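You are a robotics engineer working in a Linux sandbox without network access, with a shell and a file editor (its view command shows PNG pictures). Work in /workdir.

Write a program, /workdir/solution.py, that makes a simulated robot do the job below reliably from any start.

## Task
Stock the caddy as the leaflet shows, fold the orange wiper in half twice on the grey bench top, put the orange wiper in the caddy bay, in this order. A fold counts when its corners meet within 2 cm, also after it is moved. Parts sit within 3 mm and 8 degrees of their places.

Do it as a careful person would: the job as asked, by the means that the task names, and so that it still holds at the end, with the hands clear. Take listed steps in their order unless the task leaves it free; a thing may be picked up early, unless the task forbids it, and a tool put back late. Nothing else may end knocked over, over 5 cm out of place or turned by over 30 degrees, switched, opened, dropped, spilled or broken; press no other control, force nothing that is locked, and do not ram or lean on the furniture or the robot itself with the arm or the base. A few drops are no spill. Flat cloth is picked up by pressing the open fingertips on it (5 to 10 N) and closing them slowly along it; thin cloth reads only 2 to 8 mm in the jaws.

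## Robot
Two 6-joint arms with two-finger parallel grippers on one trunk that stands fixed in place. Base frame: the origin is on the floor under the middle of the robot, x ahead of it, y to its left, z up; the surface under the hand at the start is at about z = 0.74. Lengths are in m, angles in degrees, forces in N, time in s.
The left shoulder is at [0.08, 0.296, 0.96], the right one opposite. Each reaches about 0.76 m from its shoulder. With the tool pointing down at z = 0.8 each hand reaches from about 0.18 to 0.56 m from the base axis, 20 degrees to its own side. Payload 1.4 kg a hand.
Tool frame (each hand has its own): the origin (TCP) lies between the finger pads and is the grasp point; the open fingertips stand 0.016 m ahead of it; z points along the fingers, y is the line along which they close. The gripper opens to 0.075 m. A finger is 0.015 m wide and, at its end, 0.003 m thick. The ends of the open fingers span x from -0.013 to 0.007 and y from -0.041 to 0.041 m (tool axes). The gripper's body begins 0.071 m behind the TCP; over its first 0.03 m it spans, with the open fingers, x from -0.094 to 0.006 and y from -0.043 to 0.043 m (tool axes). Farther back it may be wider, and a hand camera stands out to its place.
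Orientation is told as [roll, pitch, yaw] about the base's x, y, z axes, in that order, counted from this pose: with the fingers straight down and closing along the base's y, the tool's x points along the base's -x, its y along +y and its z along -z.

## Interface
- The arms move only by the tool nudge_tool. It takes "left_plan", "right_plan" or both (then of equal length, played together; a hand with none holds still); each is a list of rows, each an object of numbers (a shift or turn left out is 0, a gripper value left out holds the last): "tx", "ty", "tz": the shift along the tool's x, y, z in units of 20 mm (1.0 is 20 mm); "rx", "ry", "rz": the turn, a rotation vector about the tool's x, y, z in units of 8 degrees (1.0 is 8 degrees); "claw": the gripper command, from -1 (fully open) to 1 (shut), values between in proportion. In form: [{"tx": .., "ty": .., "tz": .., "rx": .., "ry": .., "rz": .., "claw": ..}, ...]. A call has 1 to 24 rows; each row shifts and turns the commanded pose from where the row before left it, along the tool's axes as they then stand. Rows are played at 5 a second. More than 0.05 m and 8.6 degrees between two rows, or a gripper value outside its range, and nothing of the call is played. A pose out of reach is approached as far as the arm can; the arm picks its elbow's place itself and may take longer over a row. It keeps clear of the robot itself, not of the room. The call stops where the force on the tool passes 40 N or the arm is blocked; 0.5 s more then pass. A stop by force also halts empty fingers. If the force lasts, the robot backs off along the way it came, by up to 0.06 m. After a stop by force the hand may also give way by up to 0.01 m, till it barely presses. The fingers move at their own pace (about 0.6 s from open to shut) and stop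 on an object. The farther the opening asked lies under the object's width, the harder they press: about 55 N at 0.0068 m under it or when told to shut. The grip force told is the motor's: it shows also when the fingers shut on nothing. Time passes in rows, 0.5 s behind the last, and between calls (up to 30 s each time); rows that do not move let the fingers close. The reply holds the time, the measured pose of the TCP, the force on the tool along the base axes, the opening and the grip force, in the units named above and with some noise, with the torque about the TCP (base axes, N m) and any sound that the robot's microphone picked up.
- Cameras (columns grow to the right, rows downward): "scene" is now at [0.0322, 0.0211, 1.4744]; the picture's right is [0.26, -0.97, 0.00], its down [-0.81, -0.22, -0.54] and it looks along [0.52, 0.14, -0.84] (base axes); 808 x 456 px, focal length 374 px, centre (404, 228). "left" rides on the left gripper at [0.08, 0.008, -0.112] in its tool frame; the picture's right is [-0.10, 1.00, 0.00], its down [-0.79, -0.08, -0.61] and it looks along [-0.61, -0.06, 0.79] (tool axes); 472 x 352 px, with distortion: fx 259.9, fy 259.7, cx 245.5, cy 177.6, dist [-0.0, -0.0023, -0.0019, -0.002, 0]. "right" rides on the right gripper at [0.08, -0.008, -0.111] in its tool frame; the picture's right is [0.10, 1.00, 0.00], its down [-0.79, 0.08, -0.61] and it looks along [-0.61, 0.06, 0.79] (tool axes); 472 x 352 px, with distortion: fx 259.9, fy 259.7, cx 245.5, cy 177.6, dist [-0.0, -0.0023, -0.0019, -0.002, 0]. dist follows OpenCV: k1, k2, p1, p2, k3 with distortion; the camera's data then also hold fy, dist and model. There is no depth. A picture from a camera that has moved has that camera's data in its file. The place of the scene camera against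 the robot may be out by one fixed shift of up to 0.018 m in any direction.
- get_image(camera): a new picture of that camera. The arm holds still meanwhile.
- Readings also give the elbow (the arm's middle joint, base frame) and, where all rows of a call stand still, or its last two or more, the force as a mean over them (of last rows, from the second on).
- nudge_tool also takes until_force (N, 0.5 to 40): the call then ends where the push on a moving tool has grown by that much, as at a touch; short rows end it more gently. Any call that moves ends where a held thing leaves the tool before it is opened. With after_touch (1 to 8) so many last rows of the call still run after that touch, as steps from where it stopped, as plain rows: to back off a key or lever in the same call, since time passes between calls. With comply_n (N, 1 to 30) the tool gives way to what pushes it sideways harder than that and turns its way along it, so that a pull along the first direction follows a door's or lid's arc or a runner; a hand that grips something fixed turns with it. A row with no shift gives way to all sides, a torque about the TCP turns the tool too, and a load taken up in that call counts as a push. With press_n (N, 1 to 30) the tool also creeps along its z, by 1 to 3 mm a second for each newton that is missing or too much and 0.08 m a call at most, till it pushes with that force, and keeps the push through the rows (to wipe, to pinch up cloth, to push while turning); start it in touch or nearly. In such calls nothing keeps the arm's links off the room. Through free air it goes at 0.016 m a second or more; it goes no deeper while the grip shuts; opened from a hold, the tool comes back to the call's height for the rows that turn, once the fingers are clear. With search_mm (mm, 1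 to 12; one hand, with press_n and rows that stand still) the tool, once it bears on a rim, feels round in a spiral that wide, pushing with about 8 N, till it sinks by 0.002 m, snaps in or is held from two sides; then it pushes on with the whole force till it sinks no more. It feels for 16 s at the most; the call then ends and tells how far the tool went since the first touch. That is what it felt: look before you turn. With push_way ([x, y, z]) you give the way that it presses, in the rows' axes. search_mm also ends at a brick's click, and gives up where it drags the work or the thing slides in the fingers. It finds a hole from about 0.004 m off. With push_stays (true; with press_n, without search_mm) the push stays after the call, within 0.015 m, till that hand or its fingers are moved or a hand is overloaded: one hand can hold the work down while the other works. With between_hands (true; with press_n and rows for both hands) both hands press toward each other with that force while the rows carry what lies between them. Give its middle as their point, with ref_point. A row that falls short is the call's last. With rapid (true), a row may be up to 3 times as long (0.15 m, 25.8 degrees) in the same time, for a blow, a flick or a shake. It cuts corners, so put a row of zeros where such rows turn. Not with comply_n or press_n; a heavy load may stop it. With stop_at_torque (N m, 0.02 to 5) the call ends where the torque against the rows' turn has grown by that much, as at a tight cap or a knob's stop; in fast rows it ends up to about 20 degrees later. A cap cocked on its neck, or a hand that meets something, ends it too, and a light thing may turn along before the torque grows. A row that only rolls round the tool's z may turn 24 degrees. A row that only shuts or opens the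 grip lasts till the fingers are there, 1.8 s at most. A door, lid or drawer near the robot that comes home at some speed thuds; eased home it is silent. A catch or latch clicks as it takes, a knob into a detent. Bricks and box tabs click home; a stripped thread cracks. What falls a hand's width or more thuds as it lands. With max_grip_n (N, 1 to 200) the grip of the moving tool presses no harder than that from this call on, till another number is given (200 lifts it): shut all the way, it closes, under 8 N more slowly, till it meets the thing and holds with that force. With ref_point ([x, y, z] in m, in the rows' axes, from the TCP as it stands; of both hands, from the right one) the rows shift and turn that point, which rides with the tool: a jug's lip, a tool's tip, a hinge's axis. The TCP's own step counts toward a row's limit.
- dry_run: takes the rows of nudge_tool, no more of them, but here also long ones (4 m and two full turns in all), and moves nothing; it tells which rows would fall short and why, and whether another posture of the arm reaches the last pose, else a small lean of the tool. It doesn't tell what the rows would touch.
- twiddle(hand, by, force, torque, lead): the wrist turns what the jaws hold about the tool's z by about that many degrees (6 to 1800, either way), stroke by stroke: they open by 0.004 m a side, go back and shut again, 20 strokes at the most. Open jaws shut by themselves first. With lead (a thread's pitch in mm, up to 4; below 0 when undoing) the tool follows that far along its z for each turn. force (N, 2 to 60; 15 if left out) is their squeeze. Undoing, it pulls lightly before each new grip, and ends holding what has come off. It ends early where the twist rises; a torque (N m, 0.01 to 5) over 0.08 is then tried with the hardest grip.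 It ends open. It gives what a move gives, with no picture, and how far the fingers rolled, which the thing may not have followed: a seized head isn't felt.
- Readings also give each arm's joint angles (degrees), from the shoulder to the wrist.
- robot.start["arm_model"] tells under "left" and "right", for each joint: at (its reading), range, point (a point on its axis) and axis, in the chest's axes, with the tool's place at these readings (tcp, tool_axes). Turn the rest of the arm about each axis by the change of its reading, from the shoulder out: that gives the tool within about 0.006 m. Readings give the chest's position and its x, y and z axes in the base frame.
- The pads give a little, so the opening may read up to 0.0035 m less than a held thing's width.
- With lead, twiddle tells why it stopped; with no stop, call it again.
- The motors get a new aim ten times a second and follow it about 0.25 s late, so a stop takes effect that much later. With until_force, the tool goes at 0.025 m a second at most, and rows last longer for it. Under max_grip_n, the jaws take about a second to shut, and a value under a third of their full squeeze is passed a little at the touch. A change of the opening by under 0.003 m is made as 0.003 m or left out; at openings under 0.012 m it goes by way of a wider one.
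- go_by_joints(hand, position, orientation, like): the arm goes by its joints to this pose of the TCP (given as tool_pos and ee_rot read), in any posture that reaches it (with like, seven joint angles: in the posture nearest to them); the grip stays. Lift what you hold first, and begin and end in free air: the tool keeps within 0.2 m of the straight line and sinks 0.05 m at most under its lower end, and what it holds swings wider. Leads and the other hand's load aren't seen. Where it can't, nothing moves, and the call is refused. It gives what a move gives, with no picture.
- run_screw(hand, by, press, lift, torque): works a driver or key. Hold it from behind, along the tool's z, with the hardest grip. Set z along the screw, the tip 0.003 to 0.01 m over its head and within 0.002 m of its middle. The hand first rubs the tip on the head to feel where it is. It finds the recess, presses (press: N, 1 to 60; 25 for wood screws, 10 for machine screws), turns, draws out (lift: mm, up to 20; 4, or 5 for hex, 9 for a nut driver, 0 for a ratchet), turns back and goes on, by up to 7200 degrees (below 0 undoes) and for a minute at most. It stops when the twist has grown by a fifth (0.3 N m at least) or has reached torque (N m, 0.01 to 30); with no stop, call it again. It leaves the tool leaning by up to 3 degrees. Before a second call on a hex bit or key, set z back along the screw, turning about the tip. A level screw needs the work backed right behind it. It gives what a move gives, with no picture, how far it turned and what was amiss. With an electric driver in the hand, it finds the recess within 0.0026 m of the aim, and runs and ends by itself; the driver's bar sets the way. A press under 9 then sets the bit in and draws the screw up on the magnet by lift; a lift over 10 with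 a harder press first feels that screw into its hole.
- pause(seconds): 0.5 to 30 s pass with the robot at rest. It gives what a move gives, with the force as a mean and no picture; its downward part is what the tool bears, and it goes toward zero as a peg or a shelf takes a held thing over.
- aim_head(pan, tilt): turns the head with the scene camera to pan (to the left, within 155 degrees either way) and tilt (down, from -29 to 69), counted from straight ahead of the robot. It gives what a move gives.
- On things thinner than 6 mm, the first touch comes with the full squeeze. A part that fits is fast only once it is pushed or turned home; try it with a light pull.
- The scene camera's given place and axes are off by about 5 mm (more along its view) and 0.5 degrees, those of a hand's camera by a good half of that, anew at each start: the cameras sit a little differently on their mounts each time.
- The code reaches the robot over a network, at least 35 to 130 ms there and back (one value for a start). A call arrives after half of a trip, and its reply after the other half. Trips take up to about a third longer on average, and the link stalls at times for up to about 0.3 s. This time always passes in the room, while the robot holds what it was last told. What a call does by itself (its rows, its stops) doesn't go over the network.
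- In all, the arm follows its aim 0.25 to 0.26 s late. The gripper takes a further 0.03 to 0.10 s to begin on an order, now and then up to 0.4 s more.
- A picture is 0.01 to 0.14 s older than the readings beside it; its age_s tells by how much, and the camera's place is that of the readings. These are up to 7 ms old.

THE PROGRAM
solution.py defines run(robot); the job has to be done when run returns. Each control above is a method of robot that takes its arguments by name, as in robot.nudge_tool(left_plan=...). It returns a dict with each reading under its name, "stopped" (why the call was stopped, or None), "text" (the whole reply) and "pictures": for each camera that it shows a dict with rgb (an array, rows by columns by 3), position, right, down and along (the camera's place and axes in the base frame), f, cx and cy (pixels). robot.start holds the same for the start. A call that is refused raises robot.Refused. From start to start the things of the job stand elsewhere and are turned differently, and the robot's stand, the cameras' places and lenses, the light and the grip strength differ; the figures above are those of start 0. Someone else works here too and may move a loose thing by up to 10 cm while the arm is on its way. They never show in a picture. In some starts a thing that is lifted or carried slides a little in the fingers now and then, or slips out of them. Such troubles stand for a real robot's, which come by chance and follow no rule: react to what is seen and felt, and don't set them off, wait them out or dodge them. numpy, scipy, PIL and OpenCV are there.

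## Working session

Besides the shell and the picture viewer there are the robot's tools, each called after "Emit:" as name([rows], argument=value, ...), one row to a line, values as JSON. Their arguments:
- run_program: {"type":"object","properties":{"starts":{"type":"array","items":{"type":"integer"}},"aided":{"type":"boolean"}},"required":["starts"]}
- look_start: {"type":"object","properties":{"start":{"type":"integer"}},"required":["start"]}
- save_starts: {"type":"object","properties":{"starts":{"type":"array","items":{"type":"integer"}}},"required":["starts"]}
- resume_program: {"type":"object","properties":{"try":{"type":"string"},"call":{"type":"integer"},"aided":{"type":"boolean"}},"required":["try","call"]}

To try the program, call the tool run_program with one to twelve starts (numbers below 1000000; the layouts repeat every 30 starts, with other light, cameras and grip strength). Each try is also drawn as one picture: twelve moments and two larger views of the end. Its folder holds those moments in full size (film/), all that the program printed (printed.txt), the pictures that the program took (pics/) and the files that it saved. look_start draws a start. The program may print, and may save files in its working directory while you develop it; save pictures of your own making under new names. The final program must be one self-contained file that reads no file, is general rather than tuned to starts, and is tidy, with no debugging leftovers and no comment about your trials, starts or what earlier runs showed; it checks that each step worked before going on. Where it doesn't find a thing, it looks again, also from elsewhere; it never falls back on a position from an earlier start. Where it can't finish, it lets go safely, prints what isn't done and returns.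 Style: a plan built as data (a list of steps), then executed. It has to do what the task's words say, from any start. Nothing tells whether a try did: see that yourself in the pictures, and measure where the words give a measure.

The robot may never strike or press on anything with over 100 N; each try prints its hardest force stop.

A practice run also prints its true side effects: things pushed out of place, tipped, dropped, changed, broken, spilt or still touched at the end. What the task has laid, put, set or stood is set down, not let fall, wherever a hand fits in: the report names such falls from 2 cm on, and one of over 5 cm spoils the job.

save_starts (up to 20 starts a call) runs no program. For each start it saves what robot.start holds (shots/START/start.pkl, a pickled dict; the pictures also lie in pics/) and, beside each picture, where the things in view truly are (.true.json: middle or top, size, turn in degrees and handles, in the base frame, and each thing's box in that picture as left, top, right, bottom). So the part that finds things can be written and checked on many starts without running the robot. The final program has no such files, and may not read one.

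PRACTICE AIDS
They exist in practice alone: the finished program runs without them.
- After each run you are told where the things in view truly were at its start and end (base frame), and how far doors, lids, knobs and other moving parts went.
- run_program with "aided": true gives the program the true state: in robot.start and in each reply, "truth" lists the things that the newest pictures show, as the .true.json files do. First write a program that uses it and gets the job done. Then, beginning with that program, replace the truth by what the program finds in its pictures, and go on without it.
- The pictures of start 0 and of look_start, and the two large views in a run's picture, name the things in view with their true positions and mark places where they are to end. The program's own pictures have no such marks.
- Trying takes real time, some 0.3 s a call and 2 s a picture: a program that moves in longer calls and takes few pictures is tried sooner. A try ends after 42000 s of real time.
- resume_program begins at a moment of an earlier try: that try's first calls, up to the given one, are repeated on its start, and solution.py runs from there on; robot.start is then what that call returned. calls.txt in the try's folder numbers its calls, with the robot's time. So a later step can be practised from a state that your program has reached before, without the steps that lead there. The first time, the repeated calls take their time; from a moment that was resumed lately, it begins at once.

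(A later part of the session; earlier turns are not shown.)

```bash
cd /workdir/dev; cat c24.py c25.py c30.py c33.py; for R in 054 055 057 058 059 060 061 062; do echo == $R; grep -hE "closed \[|wiper (closed|hanging|top|lifted|square)|Trouble" ../runs/${R}_*/log.txt | cut -c1-170 | sed 's/^\[[^]]*\] //' | head -5; done
```

```text
LAYING=((-0.175,0.15),(-0.15,0.128),(-0.11,0.105),(-0.07,0.075),(-0.03,0.04),(0,0.018))
def pleat(place,way,stroke=0.02,opening=0.036,cost=0.0): return Pinch(place,way,opening,np.zeros(3),0,stroke,cost)
def fold_middle(rig,room,pins,motion,drag):
    holds=choose_holds(room,pins,dict.fromkeys(SIDE,motion)); hover_over(rig,room,holds,0.04); holds=close_on(rig,holds)
    ends=choose_holds(room,{h:[holds[h].pinch.moved(motion)] for h in SIDE}); axes={h:e.resting[:3,:3] for h,e in ends.items()}
    t=tips(rig)
    lead_wiper(rig,room,{h:[at_height(t[h],WIPER_Z+z) for z in (0.06,0.11,0.16)] for h in SIDE},rest=2)
    rig.look('scene'); W('hanging')
    lead_wiper(rig,room,{h:[tip_of(ends[h].resting)+d*drag+z*UP for d,z in LAYING[:1]] for h in SIDE},rest=3)
    lead_wiper(rig,room,{h:[tip_of(ends[h].resting)+d*drag+z*UP for d,z in LAYING[1:]] for h in SIDE},axes,step=0.02)
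    rig.look_round(); FE('laid')
    set_down(rig,ends); park(rig,room)
def run(robot):
    rig,caddy=dev_setup(robot,park=False); rig.look('scene'); room=dev_room(caddy); room.parts={}
    park(rig,room)
    o=survey(rig,'flat'); a=hem_toward(o,180,-1); b=hem_toward(o,0,1)
    back=unit(a.middle-b.middle); mid={h:(a.corners[h]+b.corners[h])/2 for h in SIDE}; hem=Hem.straight(mid,back)
    pins={h:[pleat(mid[h]+0.014*hem.ways[h][0],hem.inward)] for h in SIDE}
    goal=np.array([0.43,caddy[1,3]-0.13-0.146,WIPER_Z+0.002])
    fold_middle(rig,room,pins,taking(hem.middle,180-heading_of(hem.inward)%360,goal),level(0))
    o=survey(rig,'strip'); a=hem_toward(o,90,1); b=hem_toward(o,-90,-1)
    back=unit(b.middle-a.middle); mid={h:(a.corners[h]+b.corners[h])/2 for h in SIDE}; hem=Hem.straight(mid,back)
    pins={'left':[clip(mid['left']+DEEP*hem.ways['left'][0],level(t)[:2]@hem.ways['left'],DEEP,2,(t/8)**2) for t in range(-20,21,10)],
          'right':[pleat(mid['right']+0.016*hem.ways['right'][0]+0.002*UP,hem.inward)]}
    fold_middle(rig,room,pins,pose_of(-0.10*back+0.004*UP),-back)
    survey(rig,'square')
def run(robot):
    rig,caddy=dev_setup(robot,park=False); rig.look('scene'); room=dev_room(caddy); room.parts={}
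    o=survey(rig,'strip'); hem=hem_toward(o,180,-1)
    for S in SET:
        pins={}
        for h,(op,f) in S.items():
            w=hem.ways[h]; pins[h]=[Pinch(hem.corners[h]+0.002*UP+0.018*w[0]+(0.012+op/2)*w[1],w[1],op,np.zeros(3))]
        holds=choose_holds(room,pins); hover_over(rig,room,holds,0.03)
        try: close_on(rig,holds,{h:S[h][1] for h in S})
        except Trouble as e: dbg(e)
        rig.shift(dict.fromkeys(SIDE,0.05*UP),rest=2); rig.look_round(); W('lifted')
SET=[{'left':(0.075,7),'right':(0.04,18)}]
def trial(rig,room,o,end,kind,a,b,lean):
    c=mine(_D.truth['orange wiper']['own_corners']); al=unit(at_height((c[0]+c[1]-c[2]-c[3]),0)); ac=np.cross(UP,al)
    ids=[2,3] if end=='near' else [0,1]; inw=al if end=='near' else -al
    p=at_height(c[ids].mean(0),WIPER_Z); diag=unit(inw+ac)
    if kind=='straddle': pinch=Pinch(p+a*diag-0.002*UP,np.cross(UP,diag),b,np.zeros(3),facing=diag if end=='near' else None)
    if kind=='across': pinch=Pinch(p+a*ac+(b-0.013)/2*inw,inw,b+0.013,inw*(b+0.013)/2,2,facing=ac)
    if kind=='diag': pinch=Pinch(p+(b-0.013)/2*diag,diag,b+0.013,diag*(b+0.013)/2,2)
    if kind=='side': pinch=Pinch(p+a*inw+(b-0.013)/2*ac,ac,b+0.013,ac*(b+0.013)/2,2)
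    hs=holds_for(room,'right',pinch); h=min(hs,key=lambda h:abs(h.lean-lean)+h.cost*0.1)
    dbg('TRIAL',end,kind,a,b,round(h.heading),h.lean); holds={'right':h}
    hover_over(rig,room,holds,0.03)
    try: holds=close_on(rig,holds)
    except Trouble as e: dbg(e); return
    rig.shift({'right':0.07*UP+0.035*inw},rest=2); rig.look('right'); c1=mine(_D.truth['orange wiper']['own_corners'])
    dbg('RESULT open',rig.arms['right'].opening,'from tip',np.round(np.linalg.norm(c1[ids]-tips(rig)['right'],axis=1),3),'z',c1[ids,2])
    rig.shift({'right':-0.06*UP-0.035*inw})
    h=holds['right']
    if kind=='straddle':
        rig.move({'right':[shifted(h.resting,0.003*UP)]},step=0.01); rig.look('right')
        rig.shift({'right':0.001*UP},jaws={'right':0.06},rest=3); rig.shift({'right':0.04*UP})
    else: set_down(rig,holds)
    rig.look('right'); c2=mine(_D.truth['orange wiper']['own_corners']); dbg('RESULT moved',np.round(1e3*np.linalg.norm(c2-c,axis=1)),'apart',np.round(1e3*np.linalg.norm(c2[[0,2]]-c2[[1,3]],axis=1)))
def run(robot):
    rig,caddy=dev_setup(robot,park=False); room=dev_room(caddy)
    o=survey(rig,'strip')
    for t in TRIALS: trial(rig,room,o,*t)
def trial(rig,room,s,lat,way,opening,lean,weight,head=None):
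    c=mine(_D.truth['orange wiper']['own_corners']); al=unit(at_height((c[0]+c[1]-c[2]-c[3]),0)); ac=np.cross(UP,al)
    p=at_height(c[[2,3]].mean(0),WIPER_Z+0.001)+s*al+lat*ac
    w={'along':al,'across':ac,'diag':unit(ac-al),'rad':unit(ac+al)}[way]
    hs=[h for h,_ in holds_for(room,'right',Pinch(p,w,opening))]; h=min(hs,key=lambda h:abs(h.lean-lean)+h.cost*0.1)
    dbg('TRIAL',s,lat,way,opening,round(h.heading),h.lean,weight); holds={'right':h}
    hover_over(rig,room,holds,0.03)
    try: holds=close_on(rig,holds,weight=weight)
    except Trouble as e: dbg(e); return
    rig.shift({'right':0.04*UP},rest=2); rig.look('right'); c1=mine(_D.truth['orange wiper']['own_corners'])
    dbg('RESULT open',rig.arms['right'].opening,'moved',np.round(1e3*np.linalg.norm(c1-c,axis=1)))
    rig.shift({'right':-0.05*UP})
    set_down(rig,holds)
def run(robot):
    rig,caddy=dev_setup(robot,park=False); room=dev_room(caddy)
    o=survey(rig,'strip')
    for t in [(0.035,0.035,'across',0.04,0,14),(0.10,0.035,'across',0.04,0,25),(0.17,0.035,'across',0.04,20,18),(0.06,0.045,'across',0.07,0,10),(0.13,0.035,'along',0.04,0,18),(0.035,0.03,'across',0.025,0,18)]: trial(rig,room,*t)
== 054
closed [0.0019, 0.0027]
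wiper closed [[0.346, -0.143, 0.752], [0.347, -0.163, 0.754], [0.358, -0.417, 0.76], [0.352, -0.423, 0.745]] 0.47 0.766 sides [0.28  0.02  0.254 0.017]
wiper hanging [[0.342, -0.1, 1.052], [0.343, -0.11, 1.069], [0.295, -0.069, 0.826], [0.318, -0.101, 0.79]] 0.1 1.083 sides [0.263 0.02  0.251 0.053]
    raise Trouble("the corners to fold onto are not seen")
<run_path>.Trouble: the corners to fold onto are not seen
== 055
closed [0.0022, 0.0]
wiper closed [[0.304, -0.155, 0.742], [0.314, -0.162, 0.743], [0.346, -0.426, 0.751], [0.352, -0.428, 0.745]] 0.45 0.764 sides [0.277 0.012 0.266 0.009]
    raise Trouble("the fingers did not catch the wiper")
<run_path>.Trouble: the fingers did not catch the wiper
== 057
closed [0.0043, 0.0035]
wiper closed [[0.33, -0.145, 0.755], [0.353, -0.153, 0.743], [0.386, -0.418, 0.763], [0.373, -0.433, 0.741]] 0.39 0.774 sides [0.292 0.027 0.268 0.03 ]
wiper lifted [[0.338, -0.167, 0.861], [0.363, -0.171, 0.859], [0.419, -0.431, 0.881], [0.418, -0.445, 0.846]] 0.13 0.894 sides [0.29  0.025 0.267 0.038]
== 058
closed [0.0024]
wiper closed [[0.309, -0.145, 0.751], [0.318, -0.155, 0.744], [0.392, -0.412, 0.747], [0.359, -0.427, 0.745]] 0.48 0.78 sides [0.286 0.015 0.267 0.036]
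wiper hanging [[0.375, -0.303, 0.75], [0.384, -0.338, 0.741], [0.371, -0.37, 0.95], [0.502, -0.312, 0.841]] 0.14 0.997 sides [0.156 0.037 0.212 0.18 ]
wiper top [[0.374, -0.303, 0.745], [0.365, -0.311, 0.749], [0.381, -0.166, 0.798], [0.486, -0.202, 0.741]] 0.28 0.837 sides [0.151 0.013 0.154 0.125]
wiper square [[0.383, -0.278, 0.751], [0.371, -0.236, 0.748], [0.451, -0.182, 0.755], [0.519, -0.217, 0.741]] 0.29 0.787 sides [0.149 0.044 0.097 0.078]
== 059
closed [0.0024]
wiper closed [[0.309, -0.144, 0.75], [0.317, -0.155, 0.744], [0.379, -0.428, 0.755], [0.356, -0.431, 0.745]] 0.5 0.767 sides [0.291 0.015 0.28  0.025]
wiper hanging [[0.377, -0.267, 0.751], [0.378, -0.326, 0.744], [0.381, -0.372, 0.965], [0.497, -0.324, 0.83]] 0.14 1.012 sides [0.155 0.059 0.226 0.184]
wiper top [[0.376, -0.264, 0.741], [0.376, -0.318, 0.75], [0.38, -0.168, 0.812], [0.492, -0.24, 0.761]] 0.31 0.85 sides [0.12  0.055 0.162 0.143]
wiper square [[0.375, -0.265, 0.741], [0.374, -0.317, 0.749], [0.419, -0.24, 0.744], [0.493, -0.25, 0.752]] 0.25 0.771 sides [0.119 0.053 0.089 0.075]
== 060
closed [0.0, 0.0035]
wiper closed [[0.332, -0.139, 0.746], [0.334, -0.152, 0.752], [0.351, -0.417, 0.76], [0.346, -0.421, 0.745]] 0.46 0.764 sides [0.282 0.014 0.266 0.016]
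    raise Trouble("the fingers did not catch the wiper")
<run_path>.Trouble: the fingers did not catch the wiper
== 061
    raise Trouble("the hands cannot take the wiper where it lies")
<run_path>.Trouble: the hands cannot take the wiper where it lies
== 062
closed [0.0]
wiper closed [[0.546, -0.247, 0.741], [0.53, -0.345, 0.76], [0.569, -0.22, 0.741], [0.551, -0.126, 0.741]] 0.22 0.793 sides [0.121 0.101 0.132 0.096]
closed [0.0035]
wiper closed [[0.546, -0.238, 0.741], [0.518, -0.322, 0.746], [0.57, -0.217, 0.741], [0.551, -0.126, 0.741]] 0.21 0.794 sides [0.112 0.089 0.117 0.093]
wiper hanging [[0.374, -0.584, 0.999], [0.475, -0.526, 1.139], [0.392, -0.529, 0.882], [0.509, -0.517, 0.8]] 0.12 1.14 sides [0.25  0.182 0.27  0.143]
```

```bash
cd /workdir/dev; python3 - <<'E'
p='src/66_folding.py'; s=open(p).read()
s=s.replace("""    crease = Hem.straight({hand: edge.mean(0) for hand, edge in edges.items()}, -near.inward)
""","""    crease = Hem.straight({hand: edge.mean(0) - MARGIN / 2 * near.inward for hand, edge in edges.items()}, -near.inward)
""").replace("PLEAT_INSET = 0.028\n","PLEAT_INSET = 0.028\nMARGIN = 0.010\n")
open(p,'w').write(s)
E
cat > c39.py <<'E'
def SE(tag):
    c=W(tag)
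    if c is None: return
    pairs=min([(0,1),(3,2)],[(0,3),(1,2)],key=lambda ps:max(np.linalg.norm(c[i]-c[j]) for i,j in ps))
    u=unit(at_height(c[list(pairs[0])].mean(0)-c[list(pairs[1])].mean(0),0)); u*=np.sign(u[0]); w=np.cross(u,UP)
    dbg('strip errors (along, out)',[(np.round(c[i,:2],3).tolist(),np.round(1e3*np.array([(c[i]-c[j])@u,(c[i]-c[j])@w,c[i,2]-c[j,2]])).tolist()) for i,j in pairs])
def run(robot):
    rig,caddy=dev_setup(robot,park=False); room=dev_room(caddy)
    o=survey(rig,'flat'); fold_first(rig,room,o); park(rig,room); o=survey(rig,'strip'); o.misfit(WIPER_SIDE,HALF_SIDE); SE('strip')
    edge=hem_toward(o,-110); E=edge.middle
    for lean in (0,30):
        travel(rig,room,{'right':at_tip(E+0.07*UP-0.02*edge.inward,tool_axes(heading_of(edge.inward),lean))},jaws={'right':0.06}); rig.look('right')
    park(rig,room); survey(rig,'end')
E
python3 build.py c39.py 25
```

```text
(no output)
```

Emit:
resume_program(try="063_start25", call=154, aided=true)

```text
start 25: the program ran to its end; ended at 343 s after 37 calls; force stops 0; side effects: none; picture: runs/090_start25/film.png
truly, at the start (base frame, m): oil bottle middle [0.507, 0.265, 0.784], turned -85.0 degrees; spirit bottle middle [0.41, 0.229, 0.778], turned -69.0 degrees; grease pot middle [0.462, 0.385, 0.764], turned 4.0 degrees; polish bottle middle [0.58, 0.252, 0.774], turned -128.0 degrees; swab tube middle [0.555, 0.142, 0.78], turned 46.0 degrees; brass brush middle [0.453, 0.217, 0.781], turned -90.0 degrees; go gauge middle [0.301, 0.254, 0.773], turned -85.0 degrees; loupe middle [0.197, 0.29, 0.761], turned 62.0 degrees; no-go gauge middle [0.254, 0.328, 0.773], turned -67.0 degrees; bristle brush middle [0.225, 0.215, 0.781], turned -93.0 degrees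; orange wiper middle [0.373, -0.197, 0.763], its own corners [[0.375, -0.222, 0.741], [0.304, -0.263, 0.741], [0.411, -0.177, 0.748], [0.425, -0.092, 0.741]], 23% lying open; grey bench top top [0.498, -0.16, 0.74], turned -90.0 degrees; caddy bay top [0.298, 0.055, 0.744], turned -90.0 degrees; care caddy middle [0.348, 0.055, 0.752], turned -90.0 degrees; leaflet middle [0.707, -0.02, 0.873], turned -88.0 degrees
truly, at the end (base frame, m): oil bottle middle [0.507, 0.265, 0.784], turned -85.0 degrees; spirit bottle middle [0.41, 0.229, 0.778], turned -69.0 degrees; grease pot middle [0.462, 0.385, 0.764], turned 4.0 degrees; polish bottle middle [0.58, 0.252, 0.774], turned -128.0 degrees; swab tube middle [0.555, 0.142, 0.78], turned 46.0 degrees; brass brush middle [0.453, 0.217, 0.781], turned -90.0 degrees; go gauge middle [0.301, 0.254, 0.773], turned -85.0 degrees; loupe middle [0.197, 0.29, 0.761], turned 62.0 degrees; no-go gauge middle [0.254, 0.328, 0.773], turned -67.0 degrees; bristle brush middle [0.225, 0.215, 0.781], turned -93.0 degrees; orange wiper middle [0.485, -0.301, 0.745], its own corners [[0.598, -0.416, 0.741], [0.595, -0.405, 0.744], [0.328, -0.302, 0.741], [0.347, -0.319, 0.741]], 49% lying open; grey bench top top [0.498, -0.16, 0.74], turned -90.0 degrees; caddy bay top [0.298, 0.055, 0.744], turned -90.0 degrees
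```

```bash
cd /workdir/dev; R=$(ls ../runs | tail -1); grep -E "closed \[0|Error|TROUB|chosen|misfit|Trouble|strip err|fold1 err| off " ../runs/$R/log.txt | cut -c1-200; ls ../runs/$R | grep ^v | tail -5; cat > full.py <<'E'
import sys,glob,pickle,numpy as np,cv2
from lib import *
# full.py cols scale RUN:n,n : whole pictures upright with true corners
cols=int(sys.argv[1]); S=float(sys.argv[2]); ims=[]
for a in sys.argv[3:]:
    R,ns=a.split(':'); fs=sorted(glob.glob(f'../runs/{R}*/v*.pkl'))
    for n in ns.split(','):
        v=load_view(fs[int(n)]); im=v.rgb; w=v.truth.get('orange wiper'); c=v.project(np.array(w['own_corners'])) if w else []
        if v.cam=='scene':
            m=v.project(np.array(w['centre'])).astype(int); im=cv2.resize(cv2.getRectSubPix(im,(236,176),tuple(map(float,m))),(472,352),interpolation=cv2.INTER_CUBIC); c=(c-m+[118,88])*2
        else: im=im[::-1,::-1]; c=np.array([471,351])-c if w else []
        im=cv2.resize(np.ascontiguousarray(im),None,fx=S,fy=S,interpolation=cv2.INTER_CUBIC); im=np.clip(im*1.2,0,255).astype(np.uint8)[...,::-1].copy(); cv2.putText(im,fs[int(n)].split('/')[-1][:-4],(2,14),0,0.5,(0,255,0))
        for k,p in enumerate(c): cv2.circle(im,tuple(int(x*S) for x in p),2,[(255,0,0),(0,255,0),(255,255,0),(255,0,255)][k],-1)
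        ims.append(im)
while len(ims)%cols: ims.append(ims[0]*0)
cv2.imwrite('../view/v.png',np.vstack([np.hstack(ims[i:i+cols]) for i in range(0,len(ims),cols)]))
E
python3 full.py 3 1.1 $R:-3,-2,-1
```

```text
[641s c1 t280.3] # flat fold1 err [0.2743 0.278 ] all 0.4
[643s c1 t280.3] chosen 4.3 [(-20, 45, array([ 0.3902, -0.2146])), (-20, 25, array([ 0.6141, -0.2961]))]
[643s c1 t280.3] chosen 1.8 [(-85, 15, array([ 0.3832, -0.1155])), (-85, 0, array([ 0.4043, -0.3528]))]
[654s c5 t290.4] off right [0.0016 0.0018 0.    ]
[692s c14 t301.0] closed [0.0019, 0.0019]
[697s c15 t302.4] chosen 7.9 [(-20, 40, array([ 0.3953, -0.1947])), (-20, 30, array([ 0.6168, -0.2772]))]
[785s c25 t318.8] placed fold1 err [0.0127 0.0248] all 0.2922
[799s c28 t321.7] opened fold1 err [0.0118 0.0255] all 0.2931
[813s c31 t329.9] # strip fold1 err [0.0118 0.0255] all 0.2931
[813s c31 t329.9] misfit [0.2967 0.1364 0.2957 0.1432] 0.0054 -0.0106 0.0019
[813s c31 t329.9] strip errors (along, out) [([0.598, -0.416], [7.0, 9.0, -3.0]), ([0.347, -0.319], [24.0, 9.0, 0.0])]
[826s c37 t342.6] # end fold1 err [0.0118 0.0255] all 0.2931
v011_right.pkl
v012_scene.pkl
v013_right.pkl
v014_right.pkl
v015_scene.pkl
```

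View /workdir/view/v.png

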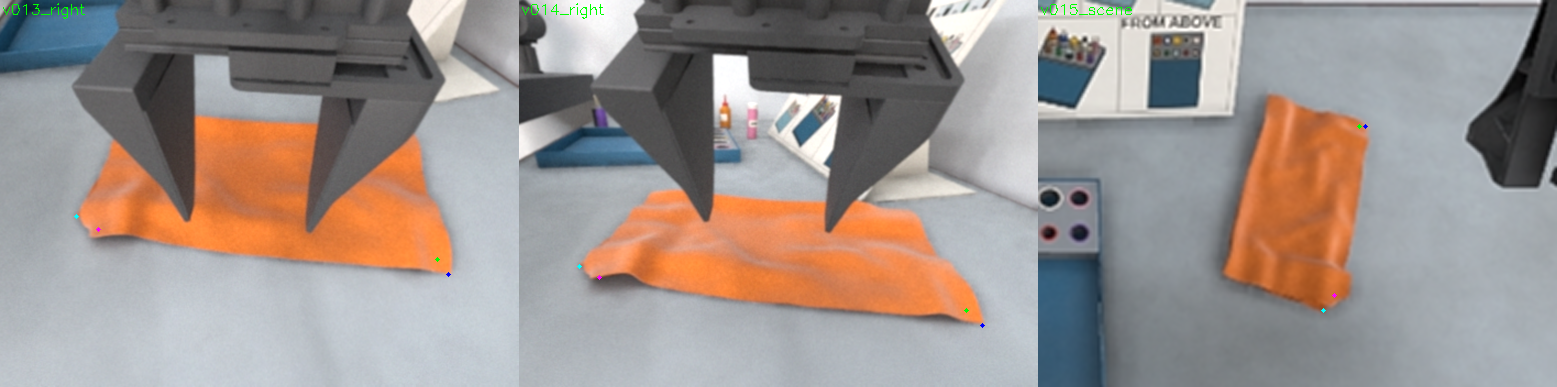

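```bash
cd /workdir/dev; tail -2 ../runs/090_start25/calls.txt | cut -c1-200; cat > c40.py <<'E'
def leaning(room,pinches,least=25):
    return pinches
def fold_middle(rig,room,o):
    edge,back=hem_toward(o,-110),hem_toward(o,70)
    along=unit(edge.corners['right']-edge.corners['left']); inward=edge.inward
    E=edge.middle; M=E+inward*((back.middle-E)@inward)
    holds={'right':Hold(Pinch(E+0.004*inward,along),heading_of(inward),35),'left':Hold(Pinch(M-0.012*inward+PLY*UP,along),heading_of(-inward),35)}
    hover_over(rig,room,holds,0.04)
    v=rig.look('right'); c=Outline(v,E); near=np.abs((c.points-E)@along)<0.03; near&=c.sure&(np.abs((c.points-E)@inward)<0.02)
    off=np.median((c.points[near]-E)@inward); dbg('edge off',off,near.sum())
    holds['right']=holds['right'].moved(pose_of(off*inward))
    holds=close_on(rig,holds); rig.look_round(); W('lifted')
    way=-along
    ends={h:replace(k,pinch=replace(k.pinch.moved(pose_of(0.07*way*0+2*PLY*UP)),drift=along*0)) for h,k in holds.items()}
    ends={h:replace(k,pinch=replace(k.pinch.moved(pose_of(-way*PLEAT_OPENING/2+0.08*way)),way=way,drift=way*PLEAT_OPENING/2)) for h,k in ends.items()}
    lay_out(rig,room,ends,way,0.135,0.015)
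def run(robot):
    rig,caddy=dev_setup(robot,park=False); room=dev_room(caddy)
    o=survey(rig,'strip'); fold_middle(rig,room,o); park(rig,room); o=survey(rig,'square'); o.misfit(HALF_SIDE,HALF_SIDE)
E
python3 build.py c40.py 25
```

```text
190 342.6 s nudge_tool
191 342.6 s get_image
```

Emit:
resume_program(try="090_start25", call=191, aided=true)

```text
start 25: the program ran to its end; ended at 351 s after 3 calls; force stops 0; side effects: none; picture: runs/091_start25/film.png
truly, at the start (base frame, m): oil bottle middle [0.507, 0.265, 0.784], turned -85.0 degrees; spirit bottle middle [0.41, 0.229, 0.778], turned -69.0 degrees; grease pot middle [0.462, 0.385, 0.764], turned 4.0 degrees; polish bottle middle [0.58, 0.252, 0.774], turned -128.0 degrees; swab tube middle [0.555, 0.142, 0.78], turned 46.0 degrees; brass brush middle [0.453, 0.217, 0.781], turned -90.0 degrees; go gauge middle [0.301, 0.254, 0.773], turned -85.0 degrees; loupe middle [0.197, 0.29, 0.761], turned 62.0 degrees; no-go gauge middle [0.254, 0.328, 0.773], turned -67.0 degrees; bristle brush middle [0.225, 0.215, 0.781], turned -93.0 degrees; orange wiper middle [0.373, -0.197, 0.763], its own corners [[0.375, -0.222, 0.741], [0.304, -0.263, 0.741], [0.411, -0.177, 0.748], [0.425, -0.092, 0.741]], 23% lying open; grey bench top top [0.498, -0.16, 0.74], turned -90.0 degrees; caddy bay top [0.298, 0.055, 0.744], turned -90.0 degrees; care caddy middle [0.348, 0.055, 0.752], turned -90.0 degrees; leaflet middle [0.707, -0.02, 0.873], turned -88.0 degrees
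truly, at the end (base frame, m): oil bottle middle [0.507, 0.265, 0.784], turned -85.0 degrees; grease pot middle [0.462, 0.385, 0.764], turned 4.0 degrees; polish bottle middle [0.58, 0.252, 0.774], turned -128.0 degrees; swab tube middle [0.555, 0.142, 0.78], turned 46.0 degrees; go gauge middle [0.301, 0.254, 0.773], turned -85.0 degrees; loupe middle [0.197, 0.29, 0.761], turned 62.0 degrees; no-go gauge middle [0.254, 0.328, 0.773], turned -67.0 degrees; bristle brush middle [0.225, 0.215, 0.781], turned -93.0 degrees; orange wiper middle [0.485, -0.301, 0.745], its own corners [[0.598, -0.416, 0.741], [0.595, -0.405, 0.744], [0.328, -0.302, 0.741], [0.347, -0.319, 0.741]], 49% lying open; grey bench top top [0.498, -0.16, 0.74], turned -90.0 degrees; caddy bay top [0.298, 0.055, 0.744], turned -90.0 degrees; care caddy middle [0.348, 0.055, 0.752], turned -90.0 degrees; leaflet middle [0.707, -0.02, 0.873], turned -88.0 degrees
```

```bash
cd /workdir/dev; R=$(ls ../runs | tail -1); grep -E "closed \[0|Error|TROUB|chosen|misfit|Trouble|strip err|fold1 err| off |wiper|touch" ../runs/$R/log.txt | cut -c1-200; ls ../runs/$R | grep ^v | tr '\n' ' '; python3 full.py 4 0.8 $R:2,3,4,5,7,8,9,-6,-5,-3,-2,-1
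```

```text
[173s c1 t342.6] wiper # strip [[0.598, -0.416, 0.741], [0.595, -0.405, 0.744], [0.328, -0.302, 0.741], [0.347, -0.319, 0.741]] 0.49 0.763 sides [0.269 0.012 0.286 0.025]
[173s c1 t342.6] # strip fold1 err [0.0118 0.0255] all 0.2931
    raise Trouble(f"a move was cut short ({stopped or 'out of reach'})")
<run_path>.Trouble: a move was cut short (out of reach)
v000_scene.pkl Traceback (most recent call last):
  File "/workdir/dev/full.py", line 8, in <module>
    v=load_view(fs[int(n)]); im=v.rgb; w=v.truth.get('orange wiper'); c=v.project(np.array(w['own_corners'])) if w else []
                ~~^^^^^^^^
IndexError: list index out of range
```

View /workdir/view/v.png

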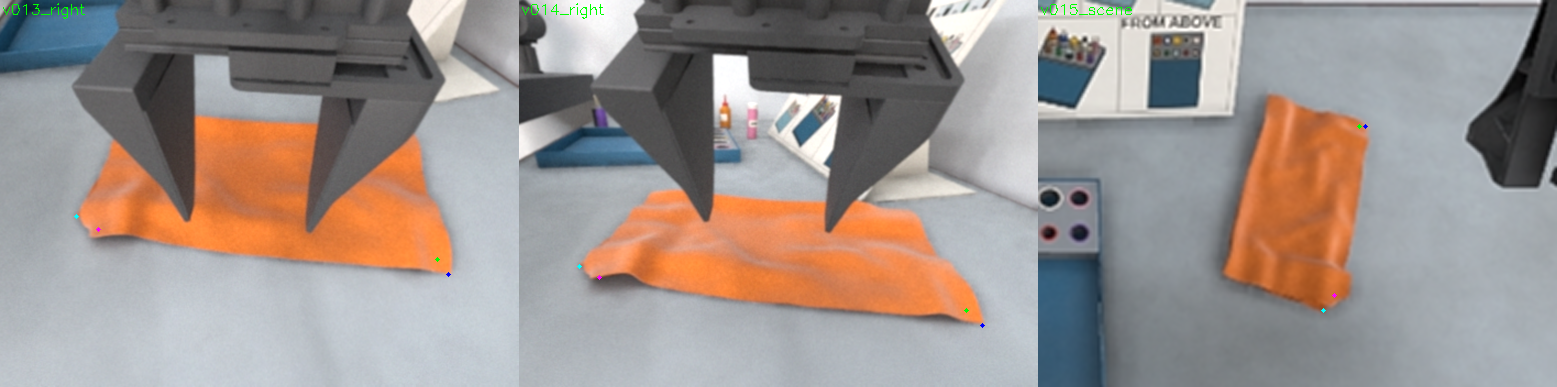

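```bash
cd /workdir/dev; cat ../runs/091_start25/moves.txt | cut -c1-420; cat > t1.py <<'E'
from lib import *
import lib,rooms; lib._D.on=False
room=rooms.room_of(25,True)
o=Outline(load_view('../runs/091_start25/v000_scene.pkl'))
edge,back=hem_toward(o,-110),hem_toward(o,70)
along=unit(edge.corners['right']-edge.corners['left']); inward=edge.inward
E=edge.middle; M=E+inward*((back.middle-E)@inward); print(E,M,heading_of(inward))
for h,p in (('right',Pinch(E+0.004*inward,along,facing=inward)),('left',Pinch(M-0.012*inward,along))):
    print(h,[(round(k.heading),k.lean,round(k.cost,1)) for k,_ in holds_for(room,h,p)])
for lr in (20,30,40):
  print(lr,[(ll,round(float(balls_apart(balls_at('left',Hold(Pinch(M-0.012*inward,along),heading_of(-inward),ll).pose()),balls_at('right',Hold(Pinch(E,along),heading_of(inward),lr).pose()))),3)) for ll in (0,10,20,30,40)])
E
python3 t1.py
```

```text
c3 t351.2 right at [ 0.4589 -0.3665  0.7983] off [-2.9  2.8 -0.9] [ 0.23 -0.39  0.92 -0.39 -0.04  0.22] F [-0.3 -0.7  0.7] open 0.0402 {} None []
c3 t351.2 left at [ 0.4157 -0.154   0.7809] off [-0.1 -2.   1.5] [ 0.1  -2.    3.85 -2.26 -0.19 -0.26] F [ 0.4  0.4 -0.8] open 0.0402 {} None []
[ 0.4615 -0.3708  0.742 ] [ 0.5078 -0.239   0.742 ] 70.62854706159163
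right [(71, -20, np.float64(2.4)), (71, -15, np.float64(2.1)), (71, -10, np.float64(1.9)), (71, -5, np.float64(1.8)), (71, 0, np.float64(1.7)), (71, 5, np.float64(1.8)), (71, 10, np.float64(1.9)), (71, 15, np.float64(2.1)), (71, 20, np.float64(2.4)), (71, 25, np.float64(2.7)), (71, 30, np.float64(3.2)), (71, 35, np.float64(3.7)), (71, 40, np.float64(4.3)), (71, 45, np.float64(5.0)), (71, 50, np.float64(9.7))]
left []
20 [(0, -0.026), (10, -0.017), (20, -0.006), (30, 0.013), (40, 0.032)]
30 [(0, -0.012), (10, -0.007), (20, 0.013), (30, 0.03), (40, 0.049)]
40 [(0, 0.002), (10, 0.012), (20, 0.032), (30, 0.049), (40, 0.068)]
```

```bash
cd /workdir/dev; python3 - <<'E'
p='src/62_handling.py'; s=open(p).read()
s=s.replace("""    cost: float = 0.0

    def at(self""","""    cost: float = 0.0
    least_lean: int = -20

    def at(self""").replace("for lean in range(-20, 56, 5)","for lean in range(pinch.least_lean, 56, 5)")
open(p,'w').write(s)
E
cat > t1.py <<'E'
from lib import *
import lib,rooms,time; lib._D.on=False; lib.dbg=lambda *a:None
def costs(room,corner,heading):
    u,w=level(heading),level(heading-90)
    c1=best_holds(room,{h:[Pinch(corner+(HALF_SIDE-s*(HALF_SIDE-PLEAT_INSET))*u,w)] for h,s in SIDE.items()})[1]
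    M=corner+HALF_SIDE*u
    P={'left':[Pinch(M+0.012*w,level(heading+t),cost=(t/15)**2) for t in (0,15,30,45)],'right':[Pinch(M+0.14*w,u,facing=-w,least_lean=30)]}
    h,c2=best_holds(room,P)
    far=room.distance(np.array([corner+WIPER_SIDE*u,corner+WIPER_SIDE*u+0.146*w])).min()
    return c1,c2,far,h
for n in (25,22,10,15,5,6):
    room=rooms.room_of(n,True); out=[]
    for heading,back,aside in product((0,-10,-20,-30),(0,0.03),(0,0.03,0.06)):
        x=max(room.front+0.02,0.24)+back-0.146*np.sin(np.radians(heading))
        corner=np.array([x,min(room.caddy[1,3]-0.125,0.0)-aside,WIPER_Z])
        c1,c2,far,h=costs(room,corner,heading)
        out.append((round(c1+c2),round(c1),heading,back,aside,round(far,3),h and [(round(k.heading),k.lean) for k in h.values()]))
    print(n,*sorted(out,key=lambda o:o[0])[:3],sep='\n   ')
E
python3 build.py c40.py 25; time python3 t1.py | sed 's/np.float64//g'
```

```text
25
   (12, 1, -20, 0, 0.06, (0.045), [(-95, 40), (70, 30)])
   (14, 1, -30, 0, 0.06, (0.058), [(-75, 40), (60, 30)])
   (15, 1, -20, 0, 0.03, (0.044), [(-65, 35), (70, 35)])
22
   (9, 1, -20, 0, 0.06, (0.027), [(-95, 40), (70, 30)])
   (10, 1, -20, 0, 0.03, (0.027), [(-80, 35), (70, 35)])
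   (14, 5, -20, 0, 0, (0.027), [(-80, 35), (70, 35)])
10
   (11, 5, 0, 0, 0.03, (0.055), [(-90, 35), (90, 30)])
   (12, 5, -10, 0, 0.03, (0.047), [(-85, 45), (80, 30)])
   (14, 7, 0, 0, 0.06, (0.067), [(-90, 40), (90, 30)])
15
   (9, 3, -10, 0, 0.03, (0.047), [(-85, 35), (80, 35)])
   (12, 4, -10, 0.03, 0.03, (0.022), [(-85, 40), (80, 30)])
   (13, 2, -20, 0, 0.03, (0.037), [(-80, 40), (70, 30)])
5
   (7, 3, -10, 0, 0, (0.047), [(-100, 30), (80, 35)])
   (7, 3, -10, 0, 0.03, (0.047), [(-100, 30), (80, 35)])
   (7, 2, -10, 0, 0.06, (0.047), [(-100, 30), (80, 35)])
6
   (10, 6, 0, 0, 0.03, (0.067), [(-90, 30), (90, 35)])
   (10, 5, 0, 0, 0.06, (0.067), [(-90, 30), (90, 35)])
   (11, 6, -10, 0, 0, (0.047), [(-100, 30), (80, 35)])
real	0m17.824s
user	0m16.256s
sys	0m0.899s
```

```bash
cd /workdir/dev; cp src/66_folding.py old_66_folding.py; python3 - <<'E'
p='src/62_handling.py'; s=open(p).read()
a=s.index("def holds_for(room"); b=s.index("def hover_over")
s=s[:a]+'''def holds_for(room, hand, pinch, motions):
    """The ways in which a hand can take a pinch and undo it after motions, each with the arm's balls there."""
    holds = [Hold(replace(pinch, facing=level(heading)), heading, lean, pinch.cost + (lean / 25) ** 2)
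             for heading in wrapped(heading_of(pinch.way) + np.array([-90, 90])) for lean in range(pinch.least_lean, 56, 5)
             if pinch.facing is None or pinch.facing @ level(heading) > -1e-6]
    poses = np.array([[hold.pose(), hold.pose(0), shifted(hold.pose(), 0.04 * UP)] for hold in holds])
    poses = np.concatenate([poses] + [motion @ poses for motion in motions], 1)
    points, axes = poses[..., :3, 3], poses[..., :3, :3]
    fits = in_reach(hand, points, axes, spare=0.015, room=7).all(1)
    twists = wrapped(heading_of(axes[..., 1]) - 90 - heading_of(points - arm_root(hand)))
    balls = [arm_balls(hand, points[:, k], axes[:, k], pinch.opening * (k % 3 != 1)) for k in range(poses.shape[1])]
    costs = crowding(np.min([room.clearance(each) for each in balls], 0), 0.015) + ((twists / 70) ** 4).max(1)
    return [(replace(holds[k], cost=holds[k].cost + costs[k]), [(middles[k], radii) for middles, radii in balls])
            for k in np.flatnonzero(fits & (costs < 100))]


def best_holds(room, pinches, idle=None, motions=()):
    """The cheapest holds, out of several pinches for each hand, that keep the arms apart; and their cost.

    idle holds the balls of an arm that stays where it is.
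    """
    options = [[option for pinch in some for option in holds_for(room, hand, pinch, motions)] for hand, some in pinches.items()]
    choices = [(sum(hold.cost for hold, _ in each), *zip(*each)) for each in product(*options)]
    best, least = None, 200
    for cost, holds, balls in sorted(choices, key=lambda choice: choice[0]):
        if cost < least:
            cost += crowding(min(map(balls_apart, balls[0], repeat(idle) if idle else balls[1])) - 0.012, 0.025)
        if cost < least:
            best, least = dict(zip(pinches, holds)), cost
    return best, least


def choose_holds(room, pinches, idle=None, motions=()):
    holds, cost = best_holds(room, pinches, idle, motions)
    if holds is None:
        raise Trouble("the hands cannot take the wiper where it lies")
    dbg('chosen', round(cost, 1), [(round(h.heading), h.lean, h.pinch.place[:2]) for h in holds.values()])  #dbg
    return holds


'''+s[b:]
open(p,'w').write(s)
p='src/00_head.py'; s=open(p).read(); s=s.replace("import permutations, product","import permutations, product, repeat"); open(p,'w').write(s)
E
cat > src/66_folding.py <<'E'
# ---------------------------------------------------------------- folding the wiper

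HALF_SIDE = WIPER_SIDE / 2
FINGER_WIDTH = 0.015
PLEAT_INSET = 0.012
# The lower ply of the first fold juts out by this much, so that the fingertips can take it for the second.
MARGIN = 0.010
TAUT = 0.003


@dataclass
class Hem:
    """An edge of the wiper: for each hand that comes from outside a corner, and the way into the cloth."""

    corners: dict

    @classmethod
    def toward(cls, outline, heading):
        return cls({hand: outline.frame[(outline.frame @ level(heading - 45 * side)).argmax()] for hand, side in SIDE.items()})

    @property
    def middle(self):
        return np.mean(list(self.corners.values()), 0)

    @property
    def along(self):
        return unit(self.corners["right"] - self.corners["left"])

    @property
    def inward(self):
        return np.cross(UP, self.along)


def hem_toward(outline, heading):
    return Hem.toward(outline, heading)


def crease_pleats(end, inward, turns=(0,)):
    """The pleats that raise a crease near one of its ends, for a hand that stands either way round."""
    return [Pinch(end + inset * inward, level(heading_of(inward) + 90 + turn), facing=facing, cost=(turn / 15) ** 2)
            for facing, inset in ((inward, PLEAT_INSET), (-inward, PLEAT_INSET + FINGER_WIDTH)) for turn in turns]


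def second_pleats(closed, opened):
    """The pleats on the middles of the doubled cloth's closed and open edges."""
    across = unit(opened - closed)
    return {"left": crease_pleats(closed + PLY * UP, across, (0, 15, 30))[:3],
            "right": [Pinch(opened - 0.004 * across, np.cross(UP, across), facing=-across, least_lean=30)]}


def double_over(rig, room, holds, motion, way):
    """Lift cloth held along its middle and lay it out doubled; the motion moves the crease, which leads along a way."""
    ends = {hand: hold.moved(motion) for hand, hold in holds.items()}
    apart = unit(ends["left"].pinch.place - ends["right"].pinch.place)
    for hand, end in ends.items():
        ahead = end.pinch.way * np.sign(end.pinch.way @ way) * PLEAT_OPENING / 2
        end.pinch = replace(end.pinch, place=end.pinch.place + ahead + SIDE[hand] * TAUT / 2 * apart, drift=-ahead)
    lay_out(rig, room, ends, way, 0.135, 0.015)


def strip_places(room):
    """Places for the first crease, as its middle and heading, the ones first that suit the second fold."""
    places = []
    for heading, aside in product((0, -10, -20, -30), (0, 0.03, 0.06)):
        across = HALF_SIDE * level(heading - 90)
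        corner = np.array([max(room.front + 0.02, 0.24) - across[0], working_corner(room)[1] + 0.015 - aside, WIPER_Z])
        middle = corner + HALF_SIDE * level(heading)
        places.append((best_holds(room, second_pleats(middle, middle + across))[1], middle, heading))
    return sorted(places, key=lambda place: place[0])


def fold_first(rig, room, outline):
    """Lift the flat cloth by the middles of its side edges and lay it out doubled, its crease toward the caddy."""
    near, far = Hem.toward(outline, 180), Hem.toward(outline, 0)
    edges = {hand: np.array([near.corners[hand], far.corners[other(hand)]]) for hand in SIDE}
    crease = Hem({hand: edge.mean(0) - MARGIN / 2 * near.inward for hand, edge in edges.items()})
    pinches = {hand: crease_pleats(crease.corners[hand], side * crease.along) for hand, side in SIDE.items()}
    choices = []
    for cost, middle, heading in strip_places(room)[:6]:
        motion = taking(crease.middle, heading - heading_of(crease.along), middle + PLY * UP)
        choices.append((cost + best_holds(room, pinches, motions=[motion])[1], motion, heading))
    _, motion, heading = min(choices, key=lambda choice: choice[0])
    dbg('strip', [(round(c[0]), c[2]) for c in choices])  #dbg
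    holds = choose_holds(room, pinches, motions=[motion])
    hover_over(rig, room, holds, 0.08)
    for hand, edge in edges.items():
        view = rig.look(hand)
        seen = [corners_seen([view], end, outline.middle - end, 0.02) for end in edge]
        if all(seen):
            off = (seen[0][0].point + seen[1][0].point) / 2 - edge.mean(0)
            dbg('off', hand, off)  #dbg
            holds[hand] = holds[hand].moved(pose_of(off))
    double_over(rig, room, close_on(rig, holds), motion, level(heading + 90))


def fold_second(rig, room, outline):
    """Lift the doubled cloth by its middle and lay it out with the new crease nearest."""
    opened, closed = Hem.toward(outline, -105), Hem.toward(outline, 75)
    width = (closed.middle - opened.middle) @ opened.inward
    pinches = second_pleats(opened.middle + width * opened.inward, opened.middle)
    motion = pose_of(-0.07 * opened.along + 2 * PLY * UP)
    holds = choose_holds(room, pinches, motions=[motion])
    hover_over(rig, room, holds, 0.04)
    closer = Outline(rig.look("right"), opened.middle)
    along, inward = ((closer.points[closer.sure] - opened.middle) @ way for way in (opened.along, opened.inward))
    near = (np.abs(along) < 0.04) & (np.abs(inward) < 0.02)
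    if near.sum() < 15:
        raise Trouble("the wiper is not where it was")
    dbg('edge off', np.median(inward[near]), near.sum())  #dbg
    holds["right"] = holds["right"].moved(pose_of(np.median(inward[near]) * opened.inward))
    holds = close_on(rig, holds)
    rig.look_round(); W('lifted')  #dbg
    double_over(rig, room, holds, motion, -opened.along)
E
cat >> dbg.py <<'E'
def SE(tag):
    c=W(tag)
    if c is None: return
    pairs=min([(0,1),(3,2)],[(0,3),(1,2)],key=lambda ps:max(np.linalg.norm(c[i]-c[j]) for i,j in ps))
    u=unit(at_height(c[list(pairs[0])].mean(0)-c[list(pairs[1])].mean(0),0)); u*=np.sign(u[0]); w=np.cross(u,UP)
    dbg('strip errors (along, out)',[(np.round(c[i,:2],3).tolist(),np.round(1e3*np.array([(c[i]-c[j])@u,(c[i]-c[j])@w,c[i,2]-c[j,2]])).tolist()) for i,j in pairs])
E
cat > c39.py <<'E'
def run(robot):
    rig,caddy=dev_setup(robot,park=False); room=dev_room(caddy)
    o=survey(rig,'flat'); fold_first(rig,room,o); park(rig,room); o=survey(rig,'strip'); o.misfit(WIPER_SIDE,HALF_SIDE); SE('strip')
    fold_second(rig,room,o); park(rig,room); o=survey(rig,'square'); o.misfit(HALF_SIDE,HALF_SIDE)
E
python3 build.py c39.py 25; cat > t1.py <<'E'
from lib import *
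import lib,rooms,time; lib._D.on=False
class Stop(Exception): pass
def hv(rig,room,holds,h): raise Stop
lib.hover_over=hv
for n in (25,10):
  room=rooms.room_of(n,True)
  o=Outline(load_view('../runs/090_start25/v000_scene.pkl' if n==25 else '../runs/087_start10/v012_scene.pkl'))
  t=time.time()
  try: fold_first(None,room,o)
  except Stop: print(time.time()-t)
E
python3 t1.py; cat > FF.sh <<'E'
#!/bin/bash
cd /workdir/dev; R=${R:-$(ls ../runs | tail -1)}; grep -E "closed \[0|Error|TROUB|chosen|misfit|Trouble|strip err|fold1 err| off ${X:+|$X}" ../runs/$R/log.txt | sed 's/np.float64//g; s/array//g; s/^\[[0-9]*s \(c[0-9]*\) t[0-9.]*\]/\1/' | cut -c1-${C:-190}; ls ../runs/$R | grep ^v | sed 's/_\(.\).*/\1/; s/v0*//' | tr '\n' ' '; python3 full.py $1 $2 $R:$3; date
E
chmod +x FF.sh
```

```text
strip [(205, 0), (206, 0), (207, 0), (207, -10), (209, -10), (209, -10)]Traceback (most recent call last):
  File "/workdir/dev/t1.py", line 10, in <module>
    try: fold_first(None,room,o)
         ~~~~~~~~~~^^^^^^^^^^^^^
  File "/workdir/dev/lib.py", line 1922, in fold_first
    holds = choose_holds(room, pinches, motions=[motion])
  File "/workdir/dev/lib.py", line 1550, in choose_holds
    raise Trouble("the hands cannot take the wiper where it lies")
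lib.Trouble: the hands cannot take the wiper where it lies
```

```bash
cd /workdir/dev; sed -i 's/in strip_places(room)\[:6\]:/in strip_places(room):/' src/66_folding.py; python3 build.py c39.py 25; python3 t1.py 2>&1 | tail -5
```

```text
chosen 2.1 [(-85, 20, array([ 0.3818, -0.0995])), (-85, 5, array([ 0.4044, -0.3538]))]
1.4805986881256104
strip [(205, 0), (18, 0), (206, -10), (20, 0), (14, -10), (39, -20), (18, -20), (25, -10), (206, -20), (217, -30), (205, -30), (205, -30)]
chosen 7.1 [(-88, 45, array([ 0.4377, -0.1092])), (-88, 35, array([ 0.4443, -0.3603]))]
1.5907714366912842
```

Emit:
resume_program(try="063_start25", call=154, aided=true)

```text
start 25: the program ran to its end; ended at 327 s after 29 calls; force stops 0; side effects: none; picture: runs/092_start25/film.png
truly, at the start (base frame, m): oil bottle middle [0.507, 0.265, 0.784], turned -85.0 degrees; spirit bottle middle [0.41, 0.229, 0.778], turned -69.0 degrees; grease pot middle [0.462, 0.385, 0.764], turned 4.0 degrees; polish bottle middle [0.58, 0.252, 0.774], turned -128.0 degrees; swab tube middle [0.555, 0.142, 0.78], turned 46.0 degrees; brass brush middle [0.453, 0.217, 0.781], turned -90.0 degrees; go gauge middle [0.301, 0.254, 0.773], turned -85.0 degrees; loupe middle [0.197, 0.29, 0.761], turned 62.0 degrees; no-go gauge middle [0.254, 0.328, 0.773], turned -67.0 degrees; bristle brush middle [0.225, 0.215, 0.781], turned -93.0 degrees; orange wiper middle [0.373, -0.197, 0.763], its own corners [[0.375, -0.222, 0.741], [0.304, -0.263, 0.741], [0.411, -0.177, 0.748], [0.425, -0.092, 0.741]], 23% lying open; grey bench top top [0.498, -0.16, 0.74], turned -90.0 degrees; caddy bay top [0.298, 0.055, 0.744], turned -90.0 degrees; care caddy middle [0.348, 0.055,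 0.752], turned -90.0 degrees; leaflet middle [0.707, -0.02, 0.873], turned -88.0 degrees
truly, at the end (base frame, m): oil bottle middle [0.507, 0.265, 0.784], turned -85.0 degrees; spirit bottle middle [0.41, 0.229, 0.778], turned -69.0 degrees; grease pot middle [0.462, 0.385, 0.764], turned 4.0 degrees; polish bottle middle [0.58, 0.252, 0.774], turned -128.0 degrees; swab tube middle [0.555, 0.142, 0.78], turned 46.0 degrees; brass brush middle [0.453, 0.217, 0.781], turned -90.0 degrees; go gauge middle [0.301, 0.254, 0.773], turned -85.0 degrees; loupe middle [0.197, 0.29, 0.761], turned 62.0 degrees; no-go gauge middle [0.254, 0.328, 0.773], turned -67.0 degrees; bristle brush middle [0.225, 0.215, 0.781], turned -93.0 degrees; orange wiper middle [0.409, -0.243, 0.744], its own corners [[0.497, -0.377, 0.741], [0.504, -0.365, 0.742], [0.253, -0.215, 0.741], [0.267, -0.211, 0.743]], 48% lying open; grey bench top top [0.498, -0.16, 0.74], turned -90.0 degrees; caddy bay top [0.298, 0.055, 0.744], turned -90.0 degrees
```

```bash
cd /workdir/dev; X='strip \[|wiper (lifted|hanging|# sq)' ./FF.sh 4 0.8 7,12,14,15,16,17,18,21,-6,-5,-4,-1
```

```text
c1 # flat fold1 err [0.2743 0.278 ] all 0.4
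c1 strip [(205, 0), (206, 0), (207, 0), (207, -10), (209, -10), (209, -10), (16, -30), (44, -20), (43, -20), (211, -20), (211, -30), (202, -30)]
c1 chosen 2.1 [(-85, 20, ([ 0.3818, -0.0995])), (-85, 5, ([ 0.4044, -0.3538]))]
c3 off left [ 0.0007 -0.0086  0.    ]
c4 off right [0.0019 0.0021 0.    ]
c13 closed [0.0022, 0.0022]
c16 wiper hanging [[0.476, -0.407, 0.778], [0.488, -0.406, 0.781], [0.238, -0.257, 0.779], [0.24, -0.262, 0.799]] 0.13 0.924 sides [0.278 0.012 0.291 0.021]
c23 placed fold1 err [0.0127 0.0144] all 0.2929
c26 opened fold1 err [0.0135 0.0146] all 0.2937
c29 wiper # strip [[0.497, -0.377, 0.741], [0.504, -0.365, 0.742], [0.253, -0.215, 0.741], [0.267, -0.211, 0.743]] 0.48 0.769 sides [0.284 0.014 0.292 0.015]
c29 # strip fold1 err [0.0139 0.0147] all 0.2929
c29 misfit [0.1512 0.2947 0.127  0.3011] 0.0046 -0.0088 0.0017
c29 wiper strip [[0.497, -0.377, 0.741], [0.504, -0.365, 0.742], [0.253, -0.215, 0.741], [0.267, -0.211, 0.743]] 0.48 0.769 sides [0.284 0.014 0.292 0.015]
c29 strip errors (along, out) [([0.497, -0.377], [1.0, 14.0, -1.0]), ([0.267, -0.211], [10.0, -11.0, 2.0])]
    fold_second(rig,room,o); park(rig,room); o=survey(rig,'square'); o.misfit(HALF_SIDE,HALF_SIDE)
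    raise Trouble("the hands cannot take the wiper where it lies")
<run_path>.Trouble: the hands cannot take the wiper where it lies
s 1l 2r 3l 4r 5l 6r 7s 8l 9r 10l 11r 12s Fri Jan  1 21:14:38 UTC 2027Traceback (most recent call last):
  File "/workdir/dev/full.py", line 8, in <module>
    v=load_view(fs[int(n)]); im=v.rgb; w=v.truth.get('orange wiper'); c=v.project(np.array(w['own_corners'])) if w else []
                ~~^^^^^^^^
IndexError: list index out of range
```

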